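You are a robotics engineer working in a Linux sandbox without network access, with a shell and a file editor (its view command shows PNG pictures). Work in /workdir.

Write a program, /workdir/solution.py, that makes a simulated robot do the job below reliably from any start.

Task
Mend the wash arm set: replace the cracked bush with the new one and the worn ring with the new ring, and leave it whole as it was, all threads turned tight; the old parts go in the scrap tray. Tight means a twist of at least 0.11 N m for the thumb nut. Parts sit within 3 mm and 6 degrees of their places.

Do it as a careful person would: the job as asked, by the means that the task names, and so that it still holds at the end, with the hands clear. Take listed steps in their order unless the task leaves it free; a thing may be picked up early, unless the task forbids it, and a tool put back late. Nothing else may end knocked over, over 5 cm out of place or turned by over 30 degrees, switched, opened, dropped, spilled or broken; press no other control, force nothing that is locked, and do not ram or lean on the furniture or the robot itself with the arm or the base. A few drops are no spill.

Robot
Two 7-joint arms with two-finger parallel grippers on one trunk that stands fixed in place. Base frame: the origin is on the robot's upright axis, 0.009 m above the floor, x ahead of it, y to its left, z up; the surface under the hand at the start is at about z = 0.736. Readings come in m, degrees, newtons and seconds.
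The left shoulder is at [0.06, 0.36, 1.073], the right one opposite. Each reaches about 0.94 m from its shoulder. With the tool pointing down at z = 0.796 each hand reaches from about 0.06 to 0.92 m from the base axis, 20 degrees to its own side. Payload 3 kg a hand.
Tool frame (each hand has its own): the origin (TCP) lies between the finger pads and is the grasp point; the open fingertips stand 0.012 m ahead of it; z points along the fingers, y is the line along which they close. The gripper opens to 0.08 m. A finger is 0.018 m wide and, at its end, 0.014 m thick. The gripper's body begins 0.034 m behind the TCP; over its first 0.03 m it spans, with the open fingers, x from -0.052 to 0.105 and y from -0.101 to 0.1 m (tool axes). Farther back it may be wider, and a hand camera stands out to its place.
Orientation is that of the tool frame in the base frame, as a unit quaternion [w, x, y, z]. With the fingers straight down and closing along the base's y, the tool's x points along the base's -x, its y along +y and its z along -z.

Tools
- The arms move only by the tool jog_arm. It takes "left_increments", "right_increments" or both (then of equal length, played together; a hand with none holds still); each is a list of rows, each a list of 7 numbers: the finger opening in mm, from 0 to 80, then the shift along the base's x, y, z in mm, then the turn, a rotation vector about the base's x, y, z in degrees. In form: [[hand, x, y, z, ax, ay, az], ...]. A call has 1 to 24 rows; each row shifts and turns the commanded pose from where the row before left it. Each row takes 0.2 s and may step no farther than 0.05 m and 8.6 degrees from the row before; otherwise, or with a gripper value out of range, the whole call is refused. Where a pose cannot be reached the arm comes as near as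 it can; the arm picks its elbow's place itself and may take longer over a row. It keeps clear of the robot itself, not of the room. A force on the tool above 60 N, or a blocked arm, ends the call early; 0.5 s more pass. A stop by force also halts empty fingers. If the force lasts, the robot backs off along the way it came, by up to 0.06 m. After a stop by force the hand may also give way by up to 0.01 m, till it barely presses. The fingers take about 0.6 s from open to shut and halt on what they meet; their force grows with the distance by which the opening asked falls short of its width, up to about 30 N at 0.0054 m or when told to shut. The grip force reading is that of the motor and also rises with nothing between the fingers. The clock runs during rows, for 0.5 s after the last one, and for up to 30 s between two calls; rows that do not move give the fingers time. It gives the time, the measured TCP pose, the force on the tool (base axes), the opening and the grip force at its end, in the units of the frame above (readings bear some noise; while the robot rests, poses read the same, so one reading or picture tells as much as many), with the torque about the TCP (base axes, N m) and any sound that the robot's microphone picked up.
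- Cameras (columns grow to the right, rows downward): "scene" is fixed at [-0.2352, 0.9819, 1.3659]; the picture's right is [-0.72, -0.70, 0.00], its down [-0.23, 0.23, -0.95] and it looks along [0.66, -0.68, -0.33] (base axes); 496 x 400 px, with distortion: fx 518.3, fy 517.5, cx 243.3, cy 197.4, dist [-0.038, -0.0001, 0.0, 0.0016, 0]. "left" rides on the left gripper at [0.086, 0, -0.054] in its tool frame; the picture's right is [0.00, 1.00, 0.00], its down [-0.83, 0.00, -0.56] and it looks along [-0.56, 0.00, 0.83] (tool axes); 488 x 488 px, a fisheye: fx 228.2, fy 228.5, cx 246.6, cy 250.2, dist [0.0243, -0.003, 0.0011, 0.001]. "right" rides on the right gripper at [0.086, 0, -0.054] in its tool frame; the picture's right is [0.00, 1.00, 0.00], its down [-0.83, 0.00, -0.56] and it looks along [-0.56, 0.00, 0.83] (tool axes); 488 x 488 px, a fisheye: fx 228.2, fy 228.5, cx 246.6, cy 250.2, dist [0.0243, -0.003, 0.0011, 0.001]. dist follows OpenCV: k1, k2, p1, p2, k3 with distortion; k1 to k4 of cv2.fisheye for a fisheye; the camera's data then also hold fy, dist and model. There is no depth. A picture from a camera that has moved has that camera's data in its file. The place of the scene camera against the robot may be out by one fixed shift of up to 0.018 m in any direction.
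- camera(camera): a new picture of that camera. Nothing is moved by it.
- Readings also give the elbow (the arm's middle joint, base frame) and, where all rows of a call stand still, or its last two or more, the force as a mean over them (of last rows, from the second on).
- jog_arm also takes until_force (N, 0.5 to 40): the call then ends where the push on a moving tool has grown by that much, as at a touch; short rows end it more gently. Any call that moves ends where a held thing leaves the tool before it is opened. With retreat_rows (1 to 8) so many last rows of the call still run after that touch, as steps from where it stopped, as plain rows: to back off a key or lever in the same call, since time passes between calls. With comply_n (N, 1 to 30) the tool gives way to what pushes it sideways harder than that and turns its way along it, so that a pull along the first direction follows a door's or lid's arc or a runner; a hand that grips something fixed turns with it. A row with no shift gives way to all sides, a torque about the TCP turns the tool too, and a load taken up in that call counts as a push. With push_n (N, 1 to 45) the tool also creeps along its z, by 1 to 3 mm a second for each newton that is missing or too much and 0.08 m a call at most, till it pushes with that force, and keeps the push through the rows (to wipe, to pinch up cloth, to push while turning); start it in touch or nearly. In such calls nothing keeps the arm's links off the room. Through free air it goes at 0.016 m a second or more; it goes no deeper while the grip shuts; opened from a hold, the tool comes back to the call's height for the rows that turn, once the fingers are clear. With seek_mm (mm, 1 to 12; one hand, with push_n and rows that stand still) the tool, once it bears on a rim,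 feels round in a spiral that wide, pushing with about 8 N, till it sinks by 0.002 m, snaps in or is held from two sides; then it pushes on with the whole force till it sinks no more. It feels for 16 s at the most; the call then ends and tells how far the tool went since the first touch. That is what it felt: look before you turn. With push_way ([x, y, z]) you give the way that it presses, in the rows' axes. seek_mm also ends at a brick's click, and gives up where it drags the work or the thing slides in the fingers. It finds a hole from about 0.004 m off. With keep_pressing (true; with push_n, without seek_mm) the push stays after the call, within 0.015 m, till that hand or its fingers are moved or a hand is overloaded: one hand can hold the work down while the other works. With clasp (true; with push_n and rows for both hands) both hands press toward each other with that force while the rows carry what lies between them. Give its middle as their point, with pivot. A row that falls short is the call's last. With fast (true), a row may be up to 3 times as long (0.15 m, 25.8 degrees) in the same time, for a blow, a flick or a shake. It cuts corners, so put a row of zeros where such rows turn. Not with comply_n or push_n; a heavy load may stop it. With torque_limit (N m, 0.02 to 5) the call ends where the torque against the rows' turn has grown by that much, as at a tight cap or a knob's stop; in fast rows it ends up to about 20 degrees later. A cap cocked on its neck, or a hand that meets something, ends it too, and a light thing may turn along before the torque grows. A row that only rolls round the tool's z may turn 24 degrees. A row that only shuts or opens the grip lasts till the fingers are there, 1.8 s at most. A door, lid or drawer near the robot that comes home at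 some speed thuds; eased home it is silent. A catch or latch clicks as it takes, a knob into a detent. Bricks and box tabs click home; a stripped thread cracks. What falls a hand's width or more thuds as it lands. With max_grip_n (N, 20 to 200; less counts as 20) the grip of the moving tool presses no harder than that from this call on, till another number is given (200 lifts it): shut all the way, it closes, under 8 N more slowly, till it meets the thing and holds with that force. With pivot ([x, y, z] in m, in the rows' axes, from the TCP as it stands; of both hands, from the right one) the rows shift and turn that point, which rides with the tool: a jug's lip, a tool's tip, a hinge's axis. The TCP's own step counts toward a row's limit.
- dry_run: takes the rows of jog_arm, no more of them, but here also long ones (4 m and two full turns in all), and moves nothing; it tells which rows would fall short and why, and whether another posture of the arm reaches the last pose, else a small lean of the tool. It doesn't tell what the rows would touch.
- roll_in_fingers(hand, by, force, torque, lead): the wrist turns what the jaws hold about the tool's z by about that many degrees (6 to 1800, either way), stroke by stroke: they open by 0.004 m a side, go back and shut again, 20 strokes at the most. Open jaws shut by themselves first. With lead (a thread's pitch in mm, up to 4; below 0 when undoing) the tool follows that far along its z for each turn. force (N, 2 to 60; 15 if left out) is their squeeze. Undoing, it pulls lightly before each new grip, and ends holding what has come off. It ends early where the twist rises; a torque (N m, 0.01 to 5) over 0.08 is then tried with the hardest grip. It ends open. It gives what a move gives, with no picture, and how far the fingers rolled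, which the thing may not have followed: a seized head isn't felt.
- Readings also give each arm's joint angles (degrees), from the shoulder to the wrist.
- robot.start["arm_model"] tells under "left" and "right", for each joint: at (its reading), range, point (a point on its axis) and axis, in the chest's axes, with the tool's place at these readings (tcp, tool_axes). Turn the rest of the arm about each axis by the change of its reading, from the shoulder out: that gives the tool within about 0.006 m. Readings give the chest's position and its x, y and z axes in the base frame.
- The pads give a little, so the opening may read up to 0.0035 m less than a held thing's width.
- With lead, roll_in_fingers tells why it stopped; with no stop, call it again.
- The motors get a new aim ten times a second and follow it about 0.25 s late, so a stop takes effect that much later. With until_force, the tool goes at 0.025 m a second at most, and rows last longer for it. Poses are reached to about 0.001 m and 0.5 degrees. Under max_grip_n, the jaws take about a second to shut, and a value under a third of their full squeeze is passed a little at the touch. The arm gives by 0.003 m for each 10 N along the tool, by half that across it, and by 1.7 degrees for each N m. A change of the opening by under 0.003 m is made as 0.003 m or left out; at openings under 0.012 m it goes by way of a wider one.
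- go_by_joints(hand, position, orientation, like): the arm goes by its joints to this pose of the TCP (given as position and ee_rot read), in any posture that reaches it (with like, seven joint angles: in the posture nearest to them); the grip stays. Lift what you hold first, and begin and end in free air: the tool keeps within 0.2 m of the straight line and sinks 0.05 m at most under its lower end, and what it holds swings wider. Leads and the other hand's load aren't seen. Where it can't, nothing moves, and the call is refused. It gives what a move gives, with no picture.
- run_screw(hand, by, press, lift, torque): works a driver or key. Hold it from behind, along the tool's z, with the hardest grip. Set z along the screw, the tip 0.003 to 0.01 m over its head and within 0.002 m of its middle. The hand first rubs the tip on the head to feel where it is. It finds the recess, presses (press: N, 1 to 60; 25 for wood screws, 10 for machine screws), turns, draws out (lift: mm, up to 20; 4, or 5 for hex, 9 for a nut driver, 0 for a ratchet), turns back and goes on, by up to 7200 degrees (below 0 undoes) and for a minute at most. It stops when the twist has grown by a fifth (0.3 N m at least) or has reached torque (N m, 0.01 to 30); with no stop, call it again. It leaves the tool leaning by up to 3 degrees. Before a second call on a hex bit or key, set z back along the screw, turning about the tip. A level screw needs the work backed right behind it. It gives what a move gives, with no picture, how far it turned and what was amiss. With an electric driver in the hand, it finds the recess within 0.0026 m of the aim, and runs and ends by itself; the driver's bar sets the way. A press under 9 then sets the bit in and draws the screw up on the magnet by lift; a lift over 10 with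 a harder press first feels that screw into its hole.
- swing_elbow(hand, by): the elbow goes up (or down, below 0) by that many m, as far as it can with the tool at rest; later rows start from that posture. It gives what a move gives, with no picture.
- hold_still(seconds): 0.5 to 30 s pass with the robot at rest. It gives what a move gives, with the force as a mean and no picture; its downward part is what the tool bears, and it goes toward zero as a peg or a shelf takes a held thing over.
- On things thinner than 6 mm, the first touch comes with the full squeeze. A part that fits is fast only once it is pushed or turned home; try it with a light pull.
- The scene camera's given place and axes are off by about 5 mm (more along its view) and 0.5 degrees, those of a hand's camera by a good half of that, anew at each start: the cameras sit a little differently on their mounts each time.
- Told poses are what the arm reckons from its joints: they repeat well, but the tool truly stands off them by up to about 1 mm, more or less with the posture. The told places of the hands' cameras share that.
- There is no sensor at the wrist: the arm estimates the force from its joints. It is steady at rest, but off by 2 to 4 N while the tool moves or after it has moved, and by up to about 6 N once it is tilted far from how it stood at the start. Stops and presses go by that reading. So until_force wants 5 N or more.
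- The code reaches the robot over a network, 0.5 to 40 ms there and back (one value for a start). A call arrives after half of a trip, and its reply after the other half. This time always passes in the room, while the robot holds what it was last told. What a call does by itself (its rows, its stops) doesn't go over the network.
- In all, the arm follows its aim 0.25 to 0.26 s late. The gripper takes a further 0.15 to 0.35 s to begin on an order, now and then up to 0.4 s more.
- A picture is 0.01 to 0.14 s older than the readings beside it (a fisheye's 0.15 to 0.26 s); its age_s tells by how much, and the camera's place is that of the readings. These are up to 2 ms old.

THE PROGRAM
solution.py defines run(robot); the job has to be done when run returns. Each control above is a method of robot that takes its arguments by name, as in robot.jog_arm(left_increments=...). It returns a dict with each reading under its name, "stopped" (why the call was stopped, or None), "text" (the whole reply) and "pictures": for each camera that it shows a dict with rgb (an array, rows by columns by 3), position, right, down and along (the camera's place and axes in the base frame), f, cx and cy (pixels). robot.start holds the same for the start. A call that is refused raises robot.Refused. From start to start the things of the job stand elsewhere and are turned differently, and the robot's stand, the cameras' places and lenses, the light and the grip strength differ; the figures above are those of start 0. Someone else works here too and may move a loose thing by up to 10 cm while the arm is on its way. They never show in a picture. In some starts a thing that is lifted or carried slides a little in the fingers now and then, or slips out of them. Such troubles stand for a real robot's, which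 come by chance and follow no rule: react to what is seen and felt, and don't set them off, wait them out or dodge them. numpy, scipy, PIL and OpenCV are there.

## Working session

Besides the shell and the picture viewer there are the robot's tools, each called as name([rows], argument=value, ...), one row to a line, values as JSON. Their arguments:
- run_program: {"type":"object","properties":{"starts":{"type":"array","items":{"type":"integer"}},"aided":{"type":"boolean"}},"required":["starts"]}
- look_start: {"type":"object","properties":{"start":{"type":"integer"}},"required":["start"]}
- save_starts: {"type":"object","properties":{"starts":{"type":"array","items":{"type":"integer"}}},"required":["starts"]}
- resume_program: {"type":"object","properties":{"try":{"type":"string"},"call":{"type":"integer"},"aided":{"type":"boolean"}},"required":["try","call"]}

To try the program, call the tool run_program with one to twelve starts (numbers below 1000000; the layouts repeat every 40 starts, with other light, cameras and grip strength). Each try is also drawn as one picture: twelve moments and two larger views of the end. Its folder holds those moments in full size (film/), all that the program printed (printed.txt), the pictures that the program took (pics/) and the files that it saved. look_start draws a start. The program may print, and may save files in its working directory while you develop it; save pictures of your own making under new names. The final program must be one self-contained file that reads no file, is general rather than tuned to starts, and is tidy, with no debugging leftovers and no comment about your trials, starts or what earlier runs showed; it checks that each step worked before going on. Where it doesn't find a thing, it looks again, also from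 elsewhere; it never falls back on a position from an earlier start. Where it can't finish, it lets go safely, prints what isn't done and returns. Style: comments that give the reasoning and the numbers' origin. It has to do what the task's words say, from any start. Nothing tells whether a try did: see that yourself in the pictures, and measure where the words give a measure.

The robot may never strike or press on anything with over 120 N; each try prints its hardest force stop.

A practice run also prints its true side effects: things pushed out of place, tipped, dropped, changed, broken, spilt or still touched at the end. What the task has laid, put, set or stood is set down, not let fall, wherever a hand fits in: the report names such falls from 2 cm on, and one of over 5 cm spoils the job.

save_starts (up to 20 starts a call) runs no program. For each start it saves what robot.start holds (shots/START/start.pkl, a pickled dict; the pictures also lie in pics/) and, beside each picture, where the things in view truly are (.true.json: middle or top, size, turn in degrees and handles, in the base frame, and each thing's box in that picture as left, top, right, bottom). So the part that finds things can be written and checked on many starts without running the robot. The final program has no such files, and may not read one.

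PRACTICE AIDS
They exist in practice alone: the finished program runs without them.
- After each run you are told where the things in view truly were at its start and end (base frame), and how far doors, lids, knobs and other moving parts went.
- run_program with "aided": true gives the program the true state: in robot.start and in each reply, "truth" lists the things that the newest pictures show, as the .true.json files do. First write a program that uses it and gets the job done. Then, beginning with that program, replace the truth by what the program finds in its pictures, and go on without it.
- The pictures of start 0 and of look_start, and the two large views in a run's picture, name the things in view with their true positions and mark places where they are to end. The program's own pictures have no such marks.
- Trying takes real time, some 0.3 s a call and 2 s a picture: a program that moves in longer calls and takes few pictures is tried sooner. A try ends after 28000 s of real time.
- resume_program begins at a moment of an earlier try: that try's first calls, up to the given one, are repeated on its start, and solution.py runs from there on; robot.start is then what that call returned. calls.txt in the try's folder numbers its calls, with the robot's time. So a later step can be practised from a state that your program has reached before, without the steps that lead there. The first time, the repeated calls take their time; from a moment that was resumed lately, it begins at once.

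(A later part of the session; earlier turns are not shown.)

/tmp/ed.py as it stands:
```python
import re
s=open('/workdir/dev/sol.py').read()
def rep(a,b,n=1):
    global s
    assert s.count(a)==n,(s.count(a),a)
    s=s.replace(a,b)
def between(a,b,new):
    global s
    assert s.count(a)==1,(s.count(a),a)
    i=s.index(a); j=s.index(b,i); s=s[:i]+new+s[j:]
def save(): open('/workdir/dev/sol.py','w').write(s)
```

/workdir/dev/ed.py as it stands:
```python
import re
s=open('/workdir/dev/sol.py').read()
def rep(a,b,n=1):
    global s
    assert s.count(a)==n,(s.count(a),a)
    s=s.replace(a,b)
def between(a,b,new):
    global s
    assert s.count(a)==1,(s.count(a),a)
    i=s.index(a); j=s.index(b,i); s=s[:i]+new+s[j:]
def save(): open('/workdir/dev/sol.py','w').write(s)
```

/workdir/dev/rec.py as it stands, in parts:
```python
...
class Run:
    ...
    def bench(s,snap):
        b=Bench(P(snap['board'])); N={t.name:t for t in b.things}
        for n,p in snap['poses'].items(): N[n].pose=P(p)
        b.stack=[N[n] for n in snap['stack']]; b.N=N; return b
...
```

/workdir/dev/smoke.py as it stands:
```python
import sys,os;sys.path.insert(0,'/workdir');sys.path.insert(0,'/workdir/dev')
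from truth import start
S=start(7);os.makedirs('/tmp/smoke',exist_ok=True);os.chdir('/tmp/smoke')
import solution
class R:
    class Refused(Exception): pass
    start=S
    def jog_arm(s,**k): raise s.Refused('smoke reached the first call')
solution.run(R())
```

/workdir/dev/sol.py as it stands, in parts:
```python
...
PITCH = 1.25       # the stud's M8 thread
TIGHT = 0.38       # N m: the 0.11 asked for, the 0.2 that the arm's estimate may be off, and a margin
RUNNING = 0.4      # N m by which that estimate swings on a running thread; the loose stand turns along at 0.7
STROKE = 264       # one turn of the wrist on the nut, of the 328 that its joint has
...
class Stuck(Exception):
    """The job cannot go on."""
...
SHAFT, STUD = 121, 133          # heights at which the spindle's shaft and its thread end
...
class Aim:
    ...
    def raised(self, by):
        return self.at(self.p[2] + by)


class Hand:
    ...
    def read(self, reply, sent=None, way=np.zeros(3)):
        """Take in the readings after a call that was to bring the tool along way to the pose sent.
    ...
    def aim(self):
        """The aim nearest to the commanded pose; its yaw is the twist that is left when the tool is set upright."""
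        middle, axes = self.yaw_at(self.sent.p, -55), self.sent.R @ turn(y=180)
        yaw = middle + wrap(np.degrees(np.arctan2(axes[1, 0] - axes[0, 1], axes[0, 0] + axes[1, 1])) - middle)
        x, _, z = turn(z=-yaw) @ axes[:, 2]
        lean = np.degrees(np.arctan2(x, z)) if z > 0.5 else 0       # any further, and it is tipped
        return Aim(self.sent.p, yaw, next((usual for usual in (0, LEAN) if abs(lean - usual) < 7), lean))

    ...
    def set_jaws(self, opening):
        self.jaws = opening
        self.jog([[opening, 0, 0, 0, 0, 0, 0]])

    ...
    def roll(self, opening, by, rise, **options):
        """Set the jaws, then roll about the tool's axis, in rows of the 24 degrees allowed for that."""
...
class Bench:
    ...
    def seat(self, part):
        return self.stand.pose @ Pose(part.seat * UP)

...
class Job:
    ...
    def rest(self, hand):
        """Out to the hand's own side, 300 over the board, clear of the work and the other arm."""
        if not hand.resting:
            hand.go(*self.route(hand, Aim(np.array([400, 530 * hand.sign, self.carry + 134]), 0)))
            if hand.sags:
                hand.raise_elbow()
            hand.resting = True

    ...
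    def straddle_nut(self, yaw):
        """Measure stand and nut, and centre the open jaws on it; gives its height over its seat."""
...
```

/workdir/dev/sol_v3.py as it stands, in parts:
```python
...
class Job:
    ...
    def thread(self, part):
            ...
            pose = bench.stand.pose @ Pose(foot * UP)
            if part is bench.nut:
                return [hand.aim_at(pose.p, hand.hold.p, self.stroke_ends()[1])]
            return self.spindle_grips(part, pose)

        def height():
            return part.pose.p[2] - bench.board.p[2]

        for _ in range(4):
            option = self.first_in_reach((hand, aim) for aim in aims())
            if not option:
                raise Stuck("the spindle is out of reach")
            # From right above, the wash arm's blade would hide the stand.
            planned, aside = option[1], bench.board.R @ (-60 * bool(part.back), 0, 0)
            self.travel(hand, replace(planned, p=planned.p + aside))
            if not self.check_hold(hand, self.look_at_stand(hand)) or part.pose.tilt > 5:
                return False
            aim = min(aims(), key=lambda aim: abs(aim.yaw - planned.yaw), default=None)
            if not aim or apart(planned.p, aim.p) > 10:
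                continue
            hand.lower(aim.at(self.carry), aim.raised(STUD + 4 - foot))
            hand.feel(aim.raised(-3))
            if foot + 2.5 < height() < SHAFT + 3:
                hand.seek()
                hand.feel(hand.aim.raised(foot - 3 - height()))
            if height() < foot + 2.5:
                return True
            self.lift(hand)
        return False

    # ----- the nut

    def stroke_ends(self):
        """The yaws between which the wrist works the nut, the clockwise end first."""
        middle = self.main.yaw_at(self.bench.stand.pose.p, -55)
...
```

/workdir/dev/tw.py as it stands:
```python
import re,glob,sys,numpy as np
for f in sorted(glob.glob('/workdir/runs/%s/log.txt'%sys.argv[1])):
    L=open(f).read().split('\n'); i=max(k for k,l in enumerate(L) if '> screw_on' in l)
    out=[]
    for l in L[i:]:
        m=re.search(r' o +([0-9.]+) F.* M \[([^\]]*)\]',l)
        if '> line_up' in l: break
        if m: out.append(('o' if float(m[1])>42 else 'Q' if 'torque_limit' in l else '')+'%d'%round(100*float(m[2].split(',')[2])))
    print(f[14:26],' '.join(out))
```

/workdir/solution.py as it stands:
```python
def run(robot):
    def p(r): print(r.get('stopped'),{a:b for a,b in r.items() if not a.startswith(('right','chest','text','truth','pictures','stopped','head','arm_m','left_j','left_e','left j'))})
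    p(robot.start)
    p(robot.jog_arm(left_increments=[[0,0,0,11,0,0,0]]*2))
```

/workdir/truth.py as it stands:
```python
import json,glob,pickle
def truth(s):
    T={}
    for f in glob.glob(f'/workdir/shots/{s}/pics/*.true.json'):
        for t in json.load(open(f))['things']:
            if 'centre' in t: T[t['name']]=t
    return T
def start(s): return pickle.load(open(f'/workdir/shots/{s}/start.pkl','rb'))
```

```bash
cd /workdir/dev && sed -n 690,960p sol.py
```

```text
        return self.at(self.p[2] + by)


class Hand:
    """One arm: its latest readings, what it holds, and its moves."""

    def __init__(self, robot, side):
        self.robot, self.side = robot, side
        self.sign = 1 if side == "left" else -1
        self.shoulder = np.array([60.0, 360 * self.sign, 1073])
        self.jaws = 80            # the opening asked for
        self.part = None          # what it holds
        self.hold = None          # that part's pose in tool axes
        self.span = None          # and its width where it is held
        self.resting = False
        self.mount = Pose()
        self.sightings = []       # of the fingers, for the mount
        self.calibrated = False
        self.read(robot.start)
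        self.home = list(self.joints)

    def read(self, reply, sent=None, way=np.zeros(3)):
        """Take in the readings after a call that was to bring the tool along way to the pose sent.

        Rows add to the commanded pose, round which the tool strays by 0.5. That pose is
        not told, so it is kept track of; rows from the measured one would add the strays up.
        """
        w, x, y, z = reply[f"{self.side}_ee_rot"]
        self.tool = Pose(1000 * np.array(reply[f"{self.side}_position"]), Rotation.from_quat([x, y, z, w]).as_matrix())
        self.opening = 1000 * reply[f"{self.side}_opening"]
        self.joints = reply[f"{self.side}_joint angles"]
        self.twist = reply[f"{self.side}_moment"][2]
        self.stopped = reply.get("stopped") or ""
        fell_short = any("out of reach" in key for key in reply)
        if sent and (self.stopped or fell_short):
            sent = Pose(sent.p + way * (way @ (self.tool.p - sent.p)), sent.R)
            sent = sent if sent.differs(self.tool, 100) < 3 else None
        self.sent = sent or self.tool
        if self.part:
            self.part.pose = self.tool @ self.hold
            if self.opening < self.span - 6:     # the pads give by 3.5 at most
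                part, self.part = self.part, None
                part.dropped = True
                raise Mishap(f"the {part.name} slipped out of the fingers")
        if fell_short:
            raise Mishap(f"the {self.side} hand fell short")

    def yaw_at(self, p, roll):
        """The yaw at p with the wrist rolled so far from the arm's line; it rolls from -219 to 109."""
        out = p - self.shoulder
        return np.degrees(np.arctan2(out[1], out[0])) + self.sign * roll

    def posed(self, aim):
        """The tool's pose at an aim. At arm's length it points outward by up to 4 degrees, which gains 15."""
        tool = aim.tool
        out = tool.world((0, 0, -WRIST)) - self.shoulder
        stretch = np.linalg.norm(out)
        by = np.clip(np.degrees((stretch - STRETCH) / WRIST), 0, 4)
        return Pose(tool.p, turn(*by * np.cross(out / stretch, UP)) @ tool.R)

    def aim_at(self, p, offset, yaw, lean=0):
        """The aim that brings the point offset, in tool axes, to p."""
        rough = Aim(p - Aim(p, yaw, lean).tool.R @ offset, yaw, lean)
        return replace(rough, p=p - self.posed(rough).R @ offset)

    @property
    def aim(self):
        """The aim nearest to the commanded pose; its yaw is the twist that is left when the tool is set upright."""
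        middle, axes = self.yaw_at(self.sent.p, -55), self.sent.R @ turn(y=180)
        yaw = middle + wrap(np.degrees(np.arctan2(axes[1, 0] - axes[0, 1], axes[0, 0] + axes[1, 1])) - middle)
        x, _, z = turn(z=-yaw) @ axes[:, 2]
        lean = np.degrees(np.arctan2(x, z)) if z > 0.5 else 0       # any further, and it is tipped
        return Aim(self.sent.p, yaw, next((usual for usual in (0, LEAN) if abs(lean - usual) < 7), lean))

    def view(self, picture):
        """A picture of this hand's camera as a View; the first few also calibrate the mount."""
        view = View(picture, self.tool)
        if not self.calibrated and self.opening > 50:
            sighting = sight_fingers(view, self.opening)
            if sighting is not None:
                self.sightings.append(sighting)
                self.mount = Pose().nudged(np.median(self.sightings, 0)).inverse()
                self.calibrated = len(self.sightings) == 4
        view.hand = hand_solids(self.opening)
        view.set_mount(self.mount)
        return view

    def look(self):
        time.sleep(SETTLE)
        return self.view(self.robot.camera(camera=self.side)["pictures"][self.side])

    def rows(self, route, step, swing):
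        """Rows through the aims of a route, none longer than step or turning more than swing."""
        rows, start, last = [], self.aim, self.sent
        for end in route:
            askew = turn_vector(last.R @ self.posed(start).R.T)
            tilts = sum(self.posed(aim).differs(aim.tool, 180 / np.pi) for aim in (start, end))
            turns = np.hypot(end.yaw - start.yaw, end.lean - start.lean) + np.linalg.norm(end.tip - askew)
            count = 1 + int(max(np.linalg.norm(end.p - start.p) / step, turns / (swing - min(tilts, swing / 2))))
            for share in np.arange(1, count + 1) / count:
                tool = self.posed(Aim(start.p + share * (end.p - start.p), start.yaw + share * (end.yaw - start.yaw),
                                      start.lean + share * (end.lean - start.lean)))
                tool.R = turn(*askew + share * (end.tip - askew)) @ tool.R
                rows.append([self.jaws, *(tool.p - last.p), *turn_vector(tool.R @ last.R.T)])
                last = tool
            start = end
        return np.array(rows)

    def can_reach(self, route):
        reply = self.robot.dry_run(**{f"{self.side}_increments": self.rows(route, 200, 30)[:24].tolist()})
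        return "every row is in reach" in reply["text"]

    def jog(self, rows, **options):
        rows, sent = np.array(rows, float), self.sent
        for row in rows:
            sent = Pose(sent.p + row[1:4], turn(*row[4:]) @ sent.R)
        self.resting = False
        reply = self.robot.jog_arm(**{f"{self.side}_increments": rows.tolist()}, **options)
        self.read(reply, sent, unit(rows[-1, 1:4]))

    def go(self, *route, step=42):
        """Through free air."""
        rows = self.rows(route, step, 8.4)
        for first in range(0, len(rows), 24):
            self.jog(rows[first:first + 24])
            if self.stopped:
                raise Mishap(f"the {self.side} hand was stopped: {self.stopped}")
        self.catch_up()

    def catch_up(self):
        """Where nothing holds the tool back, a difference of over 1 is an error in keeping track."""
        self.sent = self.sent.toward(self.tool, 1 - 1 / max(1.2, self.sent.differs(self.tool, 100)))

    def lower(self, *route):
        """Down among the things, at 0.1 m/s: should it meet one, the late stop adds at most 40 N to the 60."""
        self.go(*route, step=20)

    def feel(self, *route, force=TOUCH):
        """Slowly, up to a touch. Tells whether there was one."""
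        rows = self.rows(route, 20, 4)
        self.jog(rows, until_force=force)
        behind, way = self.tool.p - self.sent.p, rows[-1, 1:4]
        if self.stopped or -behind @ way <= 3 * np.linalg.norm(way):
            return bool(self.stopped)
        # At full stretch the arm gives by 1 mm a newton, so it can be held back without a stop.
        self.jog([[self.jaws, *behind, 0, 0, 0]])
        return True

    def seek(self):
        """Press down lightly, feeling round in a spiral, till what is held sinks over what it bears on."""
        still = {f"{self.side}_increments": [[self.jaws, 0, 0, 0, 0, 0, 0]]}
        self.read(self.robot.jog_arm(**still, push_n=8, push_way=[0, 0, -1], seek_mm=4))

    @property
    def sags(self):
        """Whether the elbow has swung far out and down, which turns joints 1 and 3 against each other."""
        return abs(self.joints[0] - self.joints[2]) > 90

    def raise_elbow(self):
        x, y, z, w = Rotation.from_matrix(self.sent.R).as_quat()
        try:
            self.read(self.robot.go_by_joints(hand=self.side, position=list(self.sent.p / 1000),
                                              orientation=[w, x, y, z], like=self.home))
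        except self.robot.Refused as refusal:
            print(f"The {self.side} arm keeps its posture: {refusal}")

    def set_jaws(self, opening):
        self.jaws = opening
        self.jog([[opening, 0, 0, 0, 0, 0, 0]])

    def grasp(self, part, span):
        self.set_jaws(0)
        if part.pose.tilt > TIPPED:       # then any of its sides may lie between the jaws
            span = max(self.opening, 12)
        if not -4 < self.opening - span < 3 + part.height * np.sin(np.radians(part.pose.tilt)):     # askew, it is wider
            raise Mishap(f"the jaws shut to {self.opening:.0f} mm, not on the {part.name}")
        self.take(part, span)

    def take(self, part, span):
        """Note that the part is held. The jaws centre what they grip by its middle."""
        self.part, self.span = part, span
        self.hold = self.tool.inverse() @ part.facing(part.pose, self.tool)
        if not part.back:
            self.hold.p[1] -= self.hold.world(part.middle)[1]

    def release(self, room):
        self.part.dropped, self.part = self.part.pose.tilt > TIPPED, None
        self.set_jaws(self.span + room)

    def roll(self, opening, by, rise, **options):
        """Set the jaws, then roll about the tool's axis, in rows of the 24 degrees allowed for that."""
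        self.jaws, count = opening, int(abs(by) / 23.9) + 1
        row = [opening, 0, 0, rise / count, *-self.sent.R[:, 2] * by / count]
        self.jog([[opening, 0, 0, 0, 0, 0, 0]] + [row] * count, **options)
        if opening:
            self.catch_up()


# ---------------------------------------------------------------------------------
# The work place: where things are, and where there is room
# ---------------------------------------------------------------------------------

class Find(NamedTuple):
    score: float      # 1 if all of the thing is in view, and agrees in edges and colour
    pose: Pose
    doubt: float


class Proof(NamedTuple):
    """The least that counts as having seen a thing."""
    match: float = 0.4
    visible: float = 0.3
    likeness: float = 0.25


SHADED = Proof(likeness=0.1)      # under the hand
HELD = Proof(0.33, 0.2, 0.1)      # in it: it hides two thirds of the wash arm


def best(finds):
    return max(filter(None, finds), key=lambda found: found.score, default=None)


class Bench:
    def __init__(self, board):
        self.board = board
        self.stand, self.tray = make_stand(), make_tray()
        self.nut, self.rinse_arm, self.wash_arm = make_nut(), make_rinse_arm(), make_wash_arm()
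        self.old_bush = make_bush("cracked bush", (0.24, -0.5, -0.1))
        self.old_ring = make_ring("worn ring", (0.09, -0.4, 0.15))
        self.new_bush = make_bush("new bush", (0, 0, 0.4))
        self.new_ring = make_ring("new ring", (-0.38, 0.35, -0.15))
        self.parts = [self.nut, self.rinse_arm, self.wash_arm,
                      self.old_bush, self.old_ring, self.new_bush, self.new_ring]
        self.things = [self.stand, self.tray, *self.parts]
        self.stack = []           # the parts on the spindle, from the foot up

    def overhang(self, p):
        """How far p lies beyond the board's nearest edge, and the way out across that edge."""
        local = self.board.local(p)[:2]
        axis = (abs(local) - BOARD).argmax()
        return abs(local[axis]) - BOARD[axis], np.sign(local[axis]) * self.board.R[:, axis]

    def over_board(self, points):
        """The least height of those points that are over the board or close to its edge."""
        local = self.board.local(points)
        return local[(abs(local[:, :2]) < BOARD + MARGIN).all(1), 2].min(initial=np.inf)

    def floor(self, p):
        """The height of the tray's floor, the stand's plate, the board or the table under p."""
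        if self.in_tray(p):
            return self.board.p[2] + TRAY_FLOOR
        if (abs(self.stand.pose.local(p)[:2]) < PLATE[:2]).all():
            return self.board.p[2] + PLATE[2]
        return self.board.p[2] - BOARD_THICKNESS * (self.overhang(p)[0] > 0)

    def grounded(self, thing, pose):
        return upright((*pose.p[:2], self.floor(pose.p) if isinstance(thing, Part) else self.board.p[2]), pose.yaw)

    def ways_to_lie(self, thing, pose):
        """How a thing may lie at about that pose: at the board's edge on it, beside it or tipped over it."""
        flat, (beyond, out) = self.grounded(thing, pose), self.overhang(pose.p)
        if thing.long or not -10 < beyond < thing.width / 2 + 10:
            return [flat]
        beyond = np.clip(beyond, 0, thing.width / 2)
        slope, on_board = BOARD_THICKNESS / (beyond + thing.width / 2), np.append(pose.p[:2], self.board.p[2])
        return [Pose(on_board, flat.R), Pose(on_board - BOARD_THICKNESS * UP, flat.R),
                Pose(on_board - beyond * slope * UP, turn(*np.degrees(np.arctan(slope)) * np.cross(UP, out)) @ flat.R)]

    def lies_askew(self, thing):
        return thing.dropped and (thing.pose.tilt > 6 or abs(thing.pose.p[2] - self.floor(thing.pose.p)) > 3)
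```

```bash
cd /workdir/dev && sed -n 1700,1968p sol.py
```

```text
        """Push the held part down the spindle to the height foot; tells whether it got there."""
        hand, part = self.main, self.main.part

        def height():
            return part.pose.p[2] - self.bench.board.p[2]

        # A first stop may be an error of the force estimate, or the bore centring on the shaft's taper.
        for _ in range(3):
            hand.feel(aim.at(hand.tool.p[2] + foot - 3 - height()))
            if height() > foot + 2.5:
                self.check_hold(hand, hand.look())
            if height() < foot + 2.5:
                return True
            on_the_end = SHAFT - 2 < height() < SHAFT + 3 or height() > STUD - 2
            if part.pose.tilt > 7 or on_the_end and not may_seek:
                break
            if on_the_end:
                hand.seek()
        return False

    # ----- the nut

    def stroke_ends(self):
        """The yaws between which the wrist works the nut, the clockwise end first."""
        middle = self.main.yaw_at(self.bench.stand.pose.p, -55)
        return middle - STROKE / 2, middle + STROKE / 2

    def straddle_nut(self, yaw):
        """Measure stand and nut, and centre the open jaws on it; gives its height over its seat."""
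        bench, hand, nut = self.bench, self.main, self.bench.nut
        before = bench.stand.pose
        view = self.look_at_stand(hand)
        if apart(before.p, bench.stand.pose.p) > 5:
            raise Mishap("the stand has moved")
        if not bench.locate_on_spindle(view, nut, [nut.pose.p[2] - bench.board.p[2]]):
            raise Mishap("the thumb nut is not seen on the spindle")
        aim = Aim(bench.stand.pose.p, yaw).at(nut.pose.p[2] + nut.grip)
        if hand.tool.p[2] > aim.p[2] + 10:
            self.descend(hand, aim, 16)
        elif apart(aim.p, hand.aim.p) > 1.2:    # following less would walk the loose stand along, grip by grip
            hand.go(aim)
        elif abs(aim.p[2] - hand.aim.p[2]) > 1.5:
            hand.go(hand.aim.at(aim.p[2]))
        return nut.pose.p[2] - bench.seat(nut).p[2]

    def unscrew(self):
        """Turn the nut off its thread, in long strokes, and end holding it."""
        bench, hand, nut = self.bench, self.main, self.bench.nut
        start, stand_yaw = self.stroke_ends()[0], bench.stand.pose.yaw
        hand.jaws = nut.width + 12
        self.travel(hand, Aim(bench.stand.pose.p, start))
        # The first stroke is short, to see that the nut gives before the loose stand does.
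        for by in [20] + [STROKE] * 16:
            risen = self.straddle_nut(start)
            if abs(wrap(bench.stand.pose.yaw - stand_yaw)) > 12:
                raise Stuck("the stand turns along with the thumb nut")
            hand.roll(0, by, PITCH * by / 360, torque_limit=RUNNING if by == STROKE else 5)
            if abs(hand.opening - nut.width) > 4:
                raise Mishap("the jaws did not shut on the thumb nut")
            # The thread is 7.5 long. Near its end, a pull far under the stand's weight tells.
            if risen > 5.4:
                gripped, before = hand.aim, hand.tool.p[2]
                hand.feel(gripped.at(before + 6), force=6)
                if hand.tool.p[2] > before + 2.5:
                    nut.pose = upright(hand.tool.p - nut.grip * UP, hand.tool.yaw)
                    hand.take(nut, nut.width)
                    return
                hand.go(gripped)
            hand.roll(nut.width + 12, start - hand.aim.yaw, 0)
        raise Stuck("the thumb nut does not come off")

    def screw_on(self):
        """Run the nut down its thread and tighten it."""
        bench, hand, nut = self.bench, self.main, self.bench.nut
        start = self.stroke_ends()[1]
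        if hand.part:
            # It bears on the stud; half a mm more presses it into the thread with 2 N.
            hand.roll(0, -STROKE, -PITCH * STROKE / 360 - 0.5)
            hand.part = None
            hand.roll(nut.width + 12, start - hand.aim.yaw, 0)
        else:
            hand.jaws = nut.width + 12
            self.travel(hand, Aim(bench.stand.pose.p, start))
        # Long strokes stop too late for a thread that comes tight, so they end 0.7 over the seat.
        for _ in range(14):
            by = min(STROKE, (self.straddle_nut(start) - 0.7) / PITCH * 360)
            if by < 60:
                break
            hand.roll(0, -by, -PITCH * by / 360, torque_limit=RUNNING)
            hand.roll(nut.width + 12, start - hand.aim.yaw, 0)
        else:
            raise Stuck("the thumb nut does not run down its thread")
        for _ in range(3):
            tight = self.tighten()
            hand.roll(nut.width + 12, start - hand.aim.yaw, 0)
            if self.straddle_nut(start) < 1.5 and tight:
                return
        raise Stuck("the thumb nut does not come tight in its seat")

    def tighten(self):
        """One stroke in steps, till the nut twice in a row withstands the twist; tells whether it did.

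        The twist reads steadily only at rest. Pads and arm take up a step of 4, so the loose stand stays put.
        """
        hand, withstood = self.main, False
        for _ in range(STROKE // 4):
            by = 1 if withstood else 4
            hand.roll(0, -by, -PITCH * by / 360)
            if withstood and hand.twist > TIGHT:
                return True
            withstood = hand.twist > TIGHT
        return False

    # ----- the steps

    def persist(self, part, attempt):
        """Repeat attempt() till it tells that the part has arrived, recovering from mishaps."""
        upset, mishaps = False, []
        for _ in range(ATTEMPTS):
            try:
                if upset:
                    self.recover(part)
                upset = False
                if attempt():
                    return
            except Mishap as mishap:
                print(f"Trying again: {mishap}.")
                part.dropped |= str(mishap) in mishaps      # then it may not lie as it seems to
                upset, mishaps = True, mishaps + [str(mishap)]
            except Buried:
                self.dig_out(part)
        raise Stuck(f"the {part.name} has not arrived after {ATTEMPTS} attempts")

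    def dig_out(self, part):
        """Free a part that has come to lie against another, or under an arm on the spindle."""
        bench = self.bench
        points = part.pose.world(part.points)[:, None]
        for other in bench.parts:
            loose = other not in (part, *bench.stack) and not bench.in_tray(other.pose.p)
            near = apart(points, other.pose.world(other.points)).min() < 25
            if loose and near and self.best_grip(other, self.main, 0):
                self.persist(other, lambda: self.lay_down(self.pick_up(other, self.main, 0), self.main, 0) or True)
                return
        if bench.wash_arm not in bench.stack or apart(part.pose.p, bench.stand.pose.p) > 260:
            raise Stuck(f"neither hand can get at the {part.name}")
        top = bench.stack[-1]
        self.lay_aside(top)
        self.lay_ready(part)
        self.mount(top)

    def lay_aside(self, part):
        def attempt():
            if part in self.bench.stack or part.dropped and self.best_grip(part, self.main, 0):
                self.lay_down(self.pick_up(part, self.main, 0), self.main, 0)
            return True

        self.persist(part, attempt)

    def lay_ready(self, part):
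        """Move a part that has been dropped, or that the main hand could not grip once the arms below it are on."""
        def attempt():
            grips = self.grips(self.main, part, part.pose, 0, 20, self.with_arms_on(part), 2 * MARGIN)
            if part.dropped or not self.first_in_reach((self.main, aim) for _, aim in grips[:3]):
                self.lay_down(self.pick_up(part, self.main, 0), self.main, 0)
            return True

        self.persist(part, attempt)

    def scrap(self, part):
        bench = self.bench

        def attempt():
            taker = self.nearer_hand(bench.tray)
            if not bench.in_tray(part.pose.p) or part.dropped and self.best_grip(part, taker, 0):
                hand = self.pick_up(part, taker, 0)
                # Only the upright hand fits into the tray.
                if hand.aim.lean or not self.carry_to(hand, lambda: self.tray_places(hand), 8):
                    self.lay_down(hand, taker, 0)
            return bench.in_tray(part.pose.p)

        self.persist(part, attempt)

    def check_tray(self):
        bench = self.bench
        hand = self.nearer_hand(bench.tray)
        self.travel(hand, Aim(bench.tray.pose.p + bench.board.R @ (-80, 0, CARRY + 30), bench.board.yaw))
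        view = hand.look()
        for thing in (bench.tray, bench.old_ring, bench.old_bush):
            if not bench.locate(thing, view):
                self.search(thing)
        self.scrap(bench.old_ring)
        self.scrap(bench.old_bush)

    def mount(self, part):
        bench, main = self.bench, self.main

        def attempt():
            if part not in bench.stack or (part is not bench.nut and not self.is_seated(part)):
                hand = self.pick_up(part, main, part.lean)
                if (hand, hand.aim.lean, hand.span) != (main, part.lean, part.width) or not self.thread(part):
                    self.lay_down(hand, main, part.lean)
                    return False
                bench.stack.append(part)
                if part is not bench.nut:
                    main.release(14)
            if part is bench.nut:
                self.screw_on()
            main.go(main.aim.at(self.carry), step=30)
            if not bench.locate_on_spindle(self.look_at_stand(main), part, [part.seat]):
                raise Mishap(f"the {part.name} is not seen in its seat")
            return self.is_seated(part)

        self.persist(part, attempt)
        if part.long:
            self.line_up(part)

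    def is_seated(self, part):
        return abs(part.pose.p[2] - self.bench.seat(part).p[2]) < 3

    def line_up(self, arm):
        """Turn an arm on the spindle till it lies along the stand, to half the 6 degrees allowed."""
        bench, hand = self.bench, self.main

        def attempt():
            if not bench.locate_on_spindle(self.look_at_stand(hand), arm, [arm.seat]):
                raise Mishap(f"the {arm.name} is not seen in its seat")
            if abs(wrap(arm.pose.yaw - bench.stand.pose.yaw, 180)) < 3:
                return True
            self.reach_for(arm)
            hand.grasp(arm, arm.width)
            axis, start, off = bench.stand.pose.p, hand.aim, wrap(bench.stand.pose.yaw - arm.pose.yaw, 180)
            hand.feel(*(Aim(axis + turn(z=by) @ (start.p - axis), start.yaw + by) for by in np.linspace(0, off, 5)[1:]))
            hand.release(14)
            hand.go(hand.aim.at(self.carry), step=30)
            return False

        self.persist(arm, attempt)

    def withdraw(self):
        """Set down whatever is held, by touch, and take both hands away."""
        def let_go(hand):
            if hand.part:
                hand.feel(hand.aim.at(self.bench.board.p[2]))
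                hand.release(12)

        def draw_back(hand):
            if hand.jaws == 0 and not hand.part:
                hand.set_jaws(min(80, hand.opening + 12))
            self.rest(hand)

        for hand in self.hands if self.bench else []:
            for action in (let_go, draw_back):
                try:
                    action(hand)
                except (Mishap, self.robot.Refused) as trouble:
                    print(f"While taking the {hand.side} hand away: {trouble}.")


def run(robot):
    job = Job(robot)
    steps = job.steps()
    try:
        while steps:
            steps[0][1]()
            steps.pop(0)
        print("Done: the set is whole and tight, and the old parts are in the tray.")
    except (Stuck, Mishap, robot.Refused) as trouble:
        print(f"Stopped: {trouble}. Not done: {'; '.join(name for name, _ in steps)}.")
    job.withdraw()
```

```bash
cd /workdir && python3 dev/tw.py '037*'
```

```text
037_start110 -1 o-1 Q-8 o4 Q-7 o-8 Q1 o-3 Q-4 o-3 Q-4 o-13 Q-1 o-2 o-3 Q-8 o-9 -5 -4 -1 -2 -4 -2 1 -3 -9 -4 -4 -3 -9 -12 -8 -5 2 -6 -9 -9 -12 -2 0 -1 2 -8 -1 -2 -5 -2 0 -2 -2 -6 -11 -14 -10 -9 -5 -3 -10 -8 11 8 5 3 32 78 93 o-7 o-6
037_start113 4 o5 Q15 o11 Q-5 o9 Q3 o8 Q16 o6 Q2 o1 Q0 o-1 Q11 o9 o3 -8 4 11 9 2 15 11 9 7 4 2 -7 6 0 0 7 5 7 -1 11 -3 -1 0 15 2 -1 7 12 11 10 -2 14 -2 8 16 9 -2 -2 12 1 14 4 10 -3 -5 10 10 5 10 -3 4 1 18 14 12 3 20 21 15 19 84 88 o6 o15
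037_start115 6 o12 Q6 o6 Q-4 o5 o-2 Q-11 o14 Q9 o13 Q2 o11 Q7 o11 Q9 o5 -1 -1 8 7 17 6 11 8 14 11 -1 14 17 1 7 10 3 17 18 4 11 -1 6 16 1 19 20 11 18 28 88 90 o-7 o-4
037_start116 26 o14 o26 Q20 o8 Q20 o-6 Q9 o14 Q3 o7 Q12 o2 Q15 o5 Q15 o24 o31 13 10 11 13 10 5 12 -2 17 29 31 39 36 33 20 20 19 21 27 23 18 22 27 23 36 27 32 23 27 26 16 24 21 12 11 26 24 23 21 25 19 17 19 13 -1 1 13 8 11 3 -6 -11 -7 3 8 -4 -3 -6 -12 -13 -3 -14 -7 -11 -7 -6 o-10 -7 2 11 17 18 16 8 11 16 24 30 19 14 9 7 6 13 14 6 1 4 12 16 75 99 o-3 o13
037_start32/ -4 o-17 o-10 Q-28 o-23 Q-3 o-16 Q-15 o-12 Q-16 o-16 Q-26 o-13 Q-18 o-17 Q-3 o-22 o-5 -24 -8 -28 -23 -25 -14 -10 -20 -25 -19 -17 -14 -24 -7 -15 -8 -27 -25 -8 -20 -3 -16 -14 -17 -5 -19 -22 -18 -30 -11 -3 -18 -6 -25 -20 -18 -11 -7 -29 -25 -21 -20 -26 -9 -25 -21 -8 -32 -22 -20 -19 -26 -17 -15 -5 -19 -23 -6 -26 4 -18 -20 -7 -19 -20 -6 o0 2 -19 -18 0 1 -7 1 -3 -4 5 11 101 78 o-13 o-23
037_start35/ 14 o-6 Q13 o-1 Q3 o-1 Q21 o10 Q18 o-11 Q3 o3 o16 Q16 o17 Q10 o3 -18 3 26 -2 -2 6 -6 -2 8 3 -25 -17 17 6 4 4 17 1 22 23 10 -1 -3 -2 4 0 11 12 10 10 -5 -5 9 17 4 11 17 -1 -6 5 -5 30 26 13 2 61 65 o14 o0
037_start50/ -4 o-6 Q7 o12 Q6 o12 Q9 o-2 Q-1 o-2 o12 Q9 o3 Q7 o3 Q3 o2 11 3 4 9 15 7 12 8 -9 -2 5 11 1 10 0 9 6 10 3 16 17 1 12 14 -9 13 3 10 10 -9 10 10 4 19 19 13 17 4 78 65 o-1 o-1
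037_start95/ 8 o-7 Q7 o-1 Q-8 o-1 Q8 o-7 Q-7 o12 Q-3 o-15 Q-1 o2 Q11 o8 5 12 7 -3 3 -8 -17 -17 -12 -15 -4 16 -4 -3 -7 -2 2 -9 -4 2 -3 8 -2 -11 -3 -15 -6 11 -4 1 1 -11 -8 -3 1 5 20 0 149 163 o2 o6
```

```bash
cd /workdir/dev && cp sol.py sol_v8.py && cat > /tmp/e.py <<'EOF'
exec(open('ed.py').read())
rep('TIGHT = 0.38       # N m: the 0.11 asked for, the 0.2 that the arm\'s estimate may be off, and a margin',
    'TIGHT = 0.38       # N m: the 0.11 asked for, and three times the 0.09 by which the arm\'s estimate scatters')
rep('''        # Long strokes stop too late for a thread that comes tight, so they end 0.7 over the seat.
        for _ in range(14):
            by = min(STROKE, (self.straddle_nut(start) - 0.7) / PITCH * 360)
            if by < 60:
''','''        idle = []       # the twists read with open jaws: the estimate's zero is off by up to 0.25 N m
        # Long strokes stop too late for a thread that comes tight, so they end 0.7 over the seat.
        for _ in range(14):
            by = min(STROKE, (self.straddle_nut(start) - 0.7) / PITCH * 360)
            idle.append(hand.twist)
            if by < 60:
''')
between('''        for _ in range(3):
            tight = self.tighten()''','''    # ----- the steps''','''        for _ in range(4):
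            tight = self.tighten(np.median(idle) + TIGHT)
            hand.roll(nut.width + 12, start - hand.aim.yaw, 0)
            if self.straddle_nut(start) < 1.5 and tight:
                return
            idle.append(hand.twist)
        raise Stuck("the thumb nut does not come tight in its seat")

    def tighten(self, enough):
        """One stroke in steps, till the twist twice in a row reads over enough; tells whether the nut is tight.

        The twist reads steadily only at rest. Pads and arm take up a step of 3, so the loose stand stays put.
        """
        hand, withstood = self.main, False
        for _ in range(STROKE // 3):
            by = 1 if withstood else 3
            hand.roll(0, -by, -PITCH * by / 360)
            twist = hand.twist
            if withstood and twist > enough:
                # A true twist goes away as the jaws open; an error of the estimate stays.
                hand.set_jaws(self.bench.nut.width + 12)
                return twist - hand.twist > 0.75 * TIGHT
            withstood = twist > enough
        return False

''')
save()
EOF
python3 /tmp/e.py && grep -n "def lift" -A42 sol.py
```

```text
1501:    def lift(self, hand):
1502-        """Raise the held part to carrying height; along the spindle so gently that the stand stays."""
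1503-        part, stand = hand.part, self.bench.stand.pose
1504-        if apart(part.pose.p, stand.p) < 10:
1505-            start = hand.aim
1506-            clear = start.raised(max(8, stand.p[2] + SHAFT + 3 - part.pose.p[2]))
1507-            if all(hand.feel(clear, force=12) for _ in range(3)):       # half the set's weight
1508-                hand.feel(start)
1509-                hand.release(12)
1510-                raise Mishap(f"the {part.name} binds on the spindle")
1511-        hand.go(hand.aim.at(self.carry), step=30)
1512-
1513-    def best_grip(self, part, taker, lean):
1514-        """(hand, aim, room, handle) for a lying part, by taker at that lean if that will do; or None."""
1515-        other, blockers = self.hands[taker is self.hands[0]], self.bench.blockers(part)
1516-        ways = [(taker, lean if part.pose.tilt < 8 else 0), (taker, 0), (other, 0), (taker, LEAN), (other, LEAN)]
1517-
1518-        def promising(grips):
1519-            """A grip that has twice left the part where it lies is not tried a third time."""
1520-            return [aim for _, aim in grips if sum(aim.tool.differs(old.tool, 8) < 3.5 for old in part.approaches) < 2]
1521-
1522-        return self.first_in_reach(
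1523-            (hand, aim, room, handle) for handle in part.handles()
1524-            for hand, lean in dict.fromkeys(ways) if not (lean and part.long) for room in (20, 10, 6)
1525-            for aim in promising(self.grips(hand, handle, part.pose, lean, room, blockers))[:5])
1526-
1527-    def pick_up(self, part, taker, lean):
1528-        """Take a part from wherever it is; gives the hand that has it."""
1529-        bench = self.bench
1530-        for hand in self.hands:
1531-            if hand.sags:
1532-                self.rest(hand)
1533-        if part in bench.stack:
1534-            if part is bench.nut:
1535-                self.unscrew()
1536-            else:
1537-                self.reach_for(part)
1538-                self.main.grasp(part, part.width)
1539-            bench.stack.remove(part)
1540-            self.lift(self.main)
1541-            return self.main
1542-
1543-        option = self.best_grip(part, taker, lean)
```

```bash
cd /workdir/dev && grep -n "^SHAFT\|^STUD\|SHAFT, STUD" sol.py; cat > /tmp/e.py <<'EOF'
exec(open('ed.py').read())
rep('clear = start.raised(max(8, stand.p[2] + SHAFT + 3 - part.pose.p[2]))','clear = start.raised(max(8, stand.p[2] + STUD + 3 - part.pose.p[2]))')
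save()
EOF
python3 /tmp/e.py; awk 'length>120' sol.py; cp sol.py ../solution.py && python3 smoke.py; rm -rf /workdir/__pycache__
```

```text
433:SHAFT, STUD = 121, 133          # heights at which the spindle's shaft and its thread end
Stopped: smoke reached the first call. Not done: find the set, the new parts and the tray; take the thumb nut off; take the rinse arm off; put the worn ring in the tray; take the wash arm off; put the cracked bush in the tray; fit the new bush; lay the new ring ready; lay the thumb nut ready; put the wash arm back; fit the new ring; put the rinse arm back; screw the thumb nut on tight; check that the rinse arm is still in line; check that the old parts are still in the tray.
While taking the left hand away: smoke reached the first call.
While taking the right hand away: smoke reached the first call.
```

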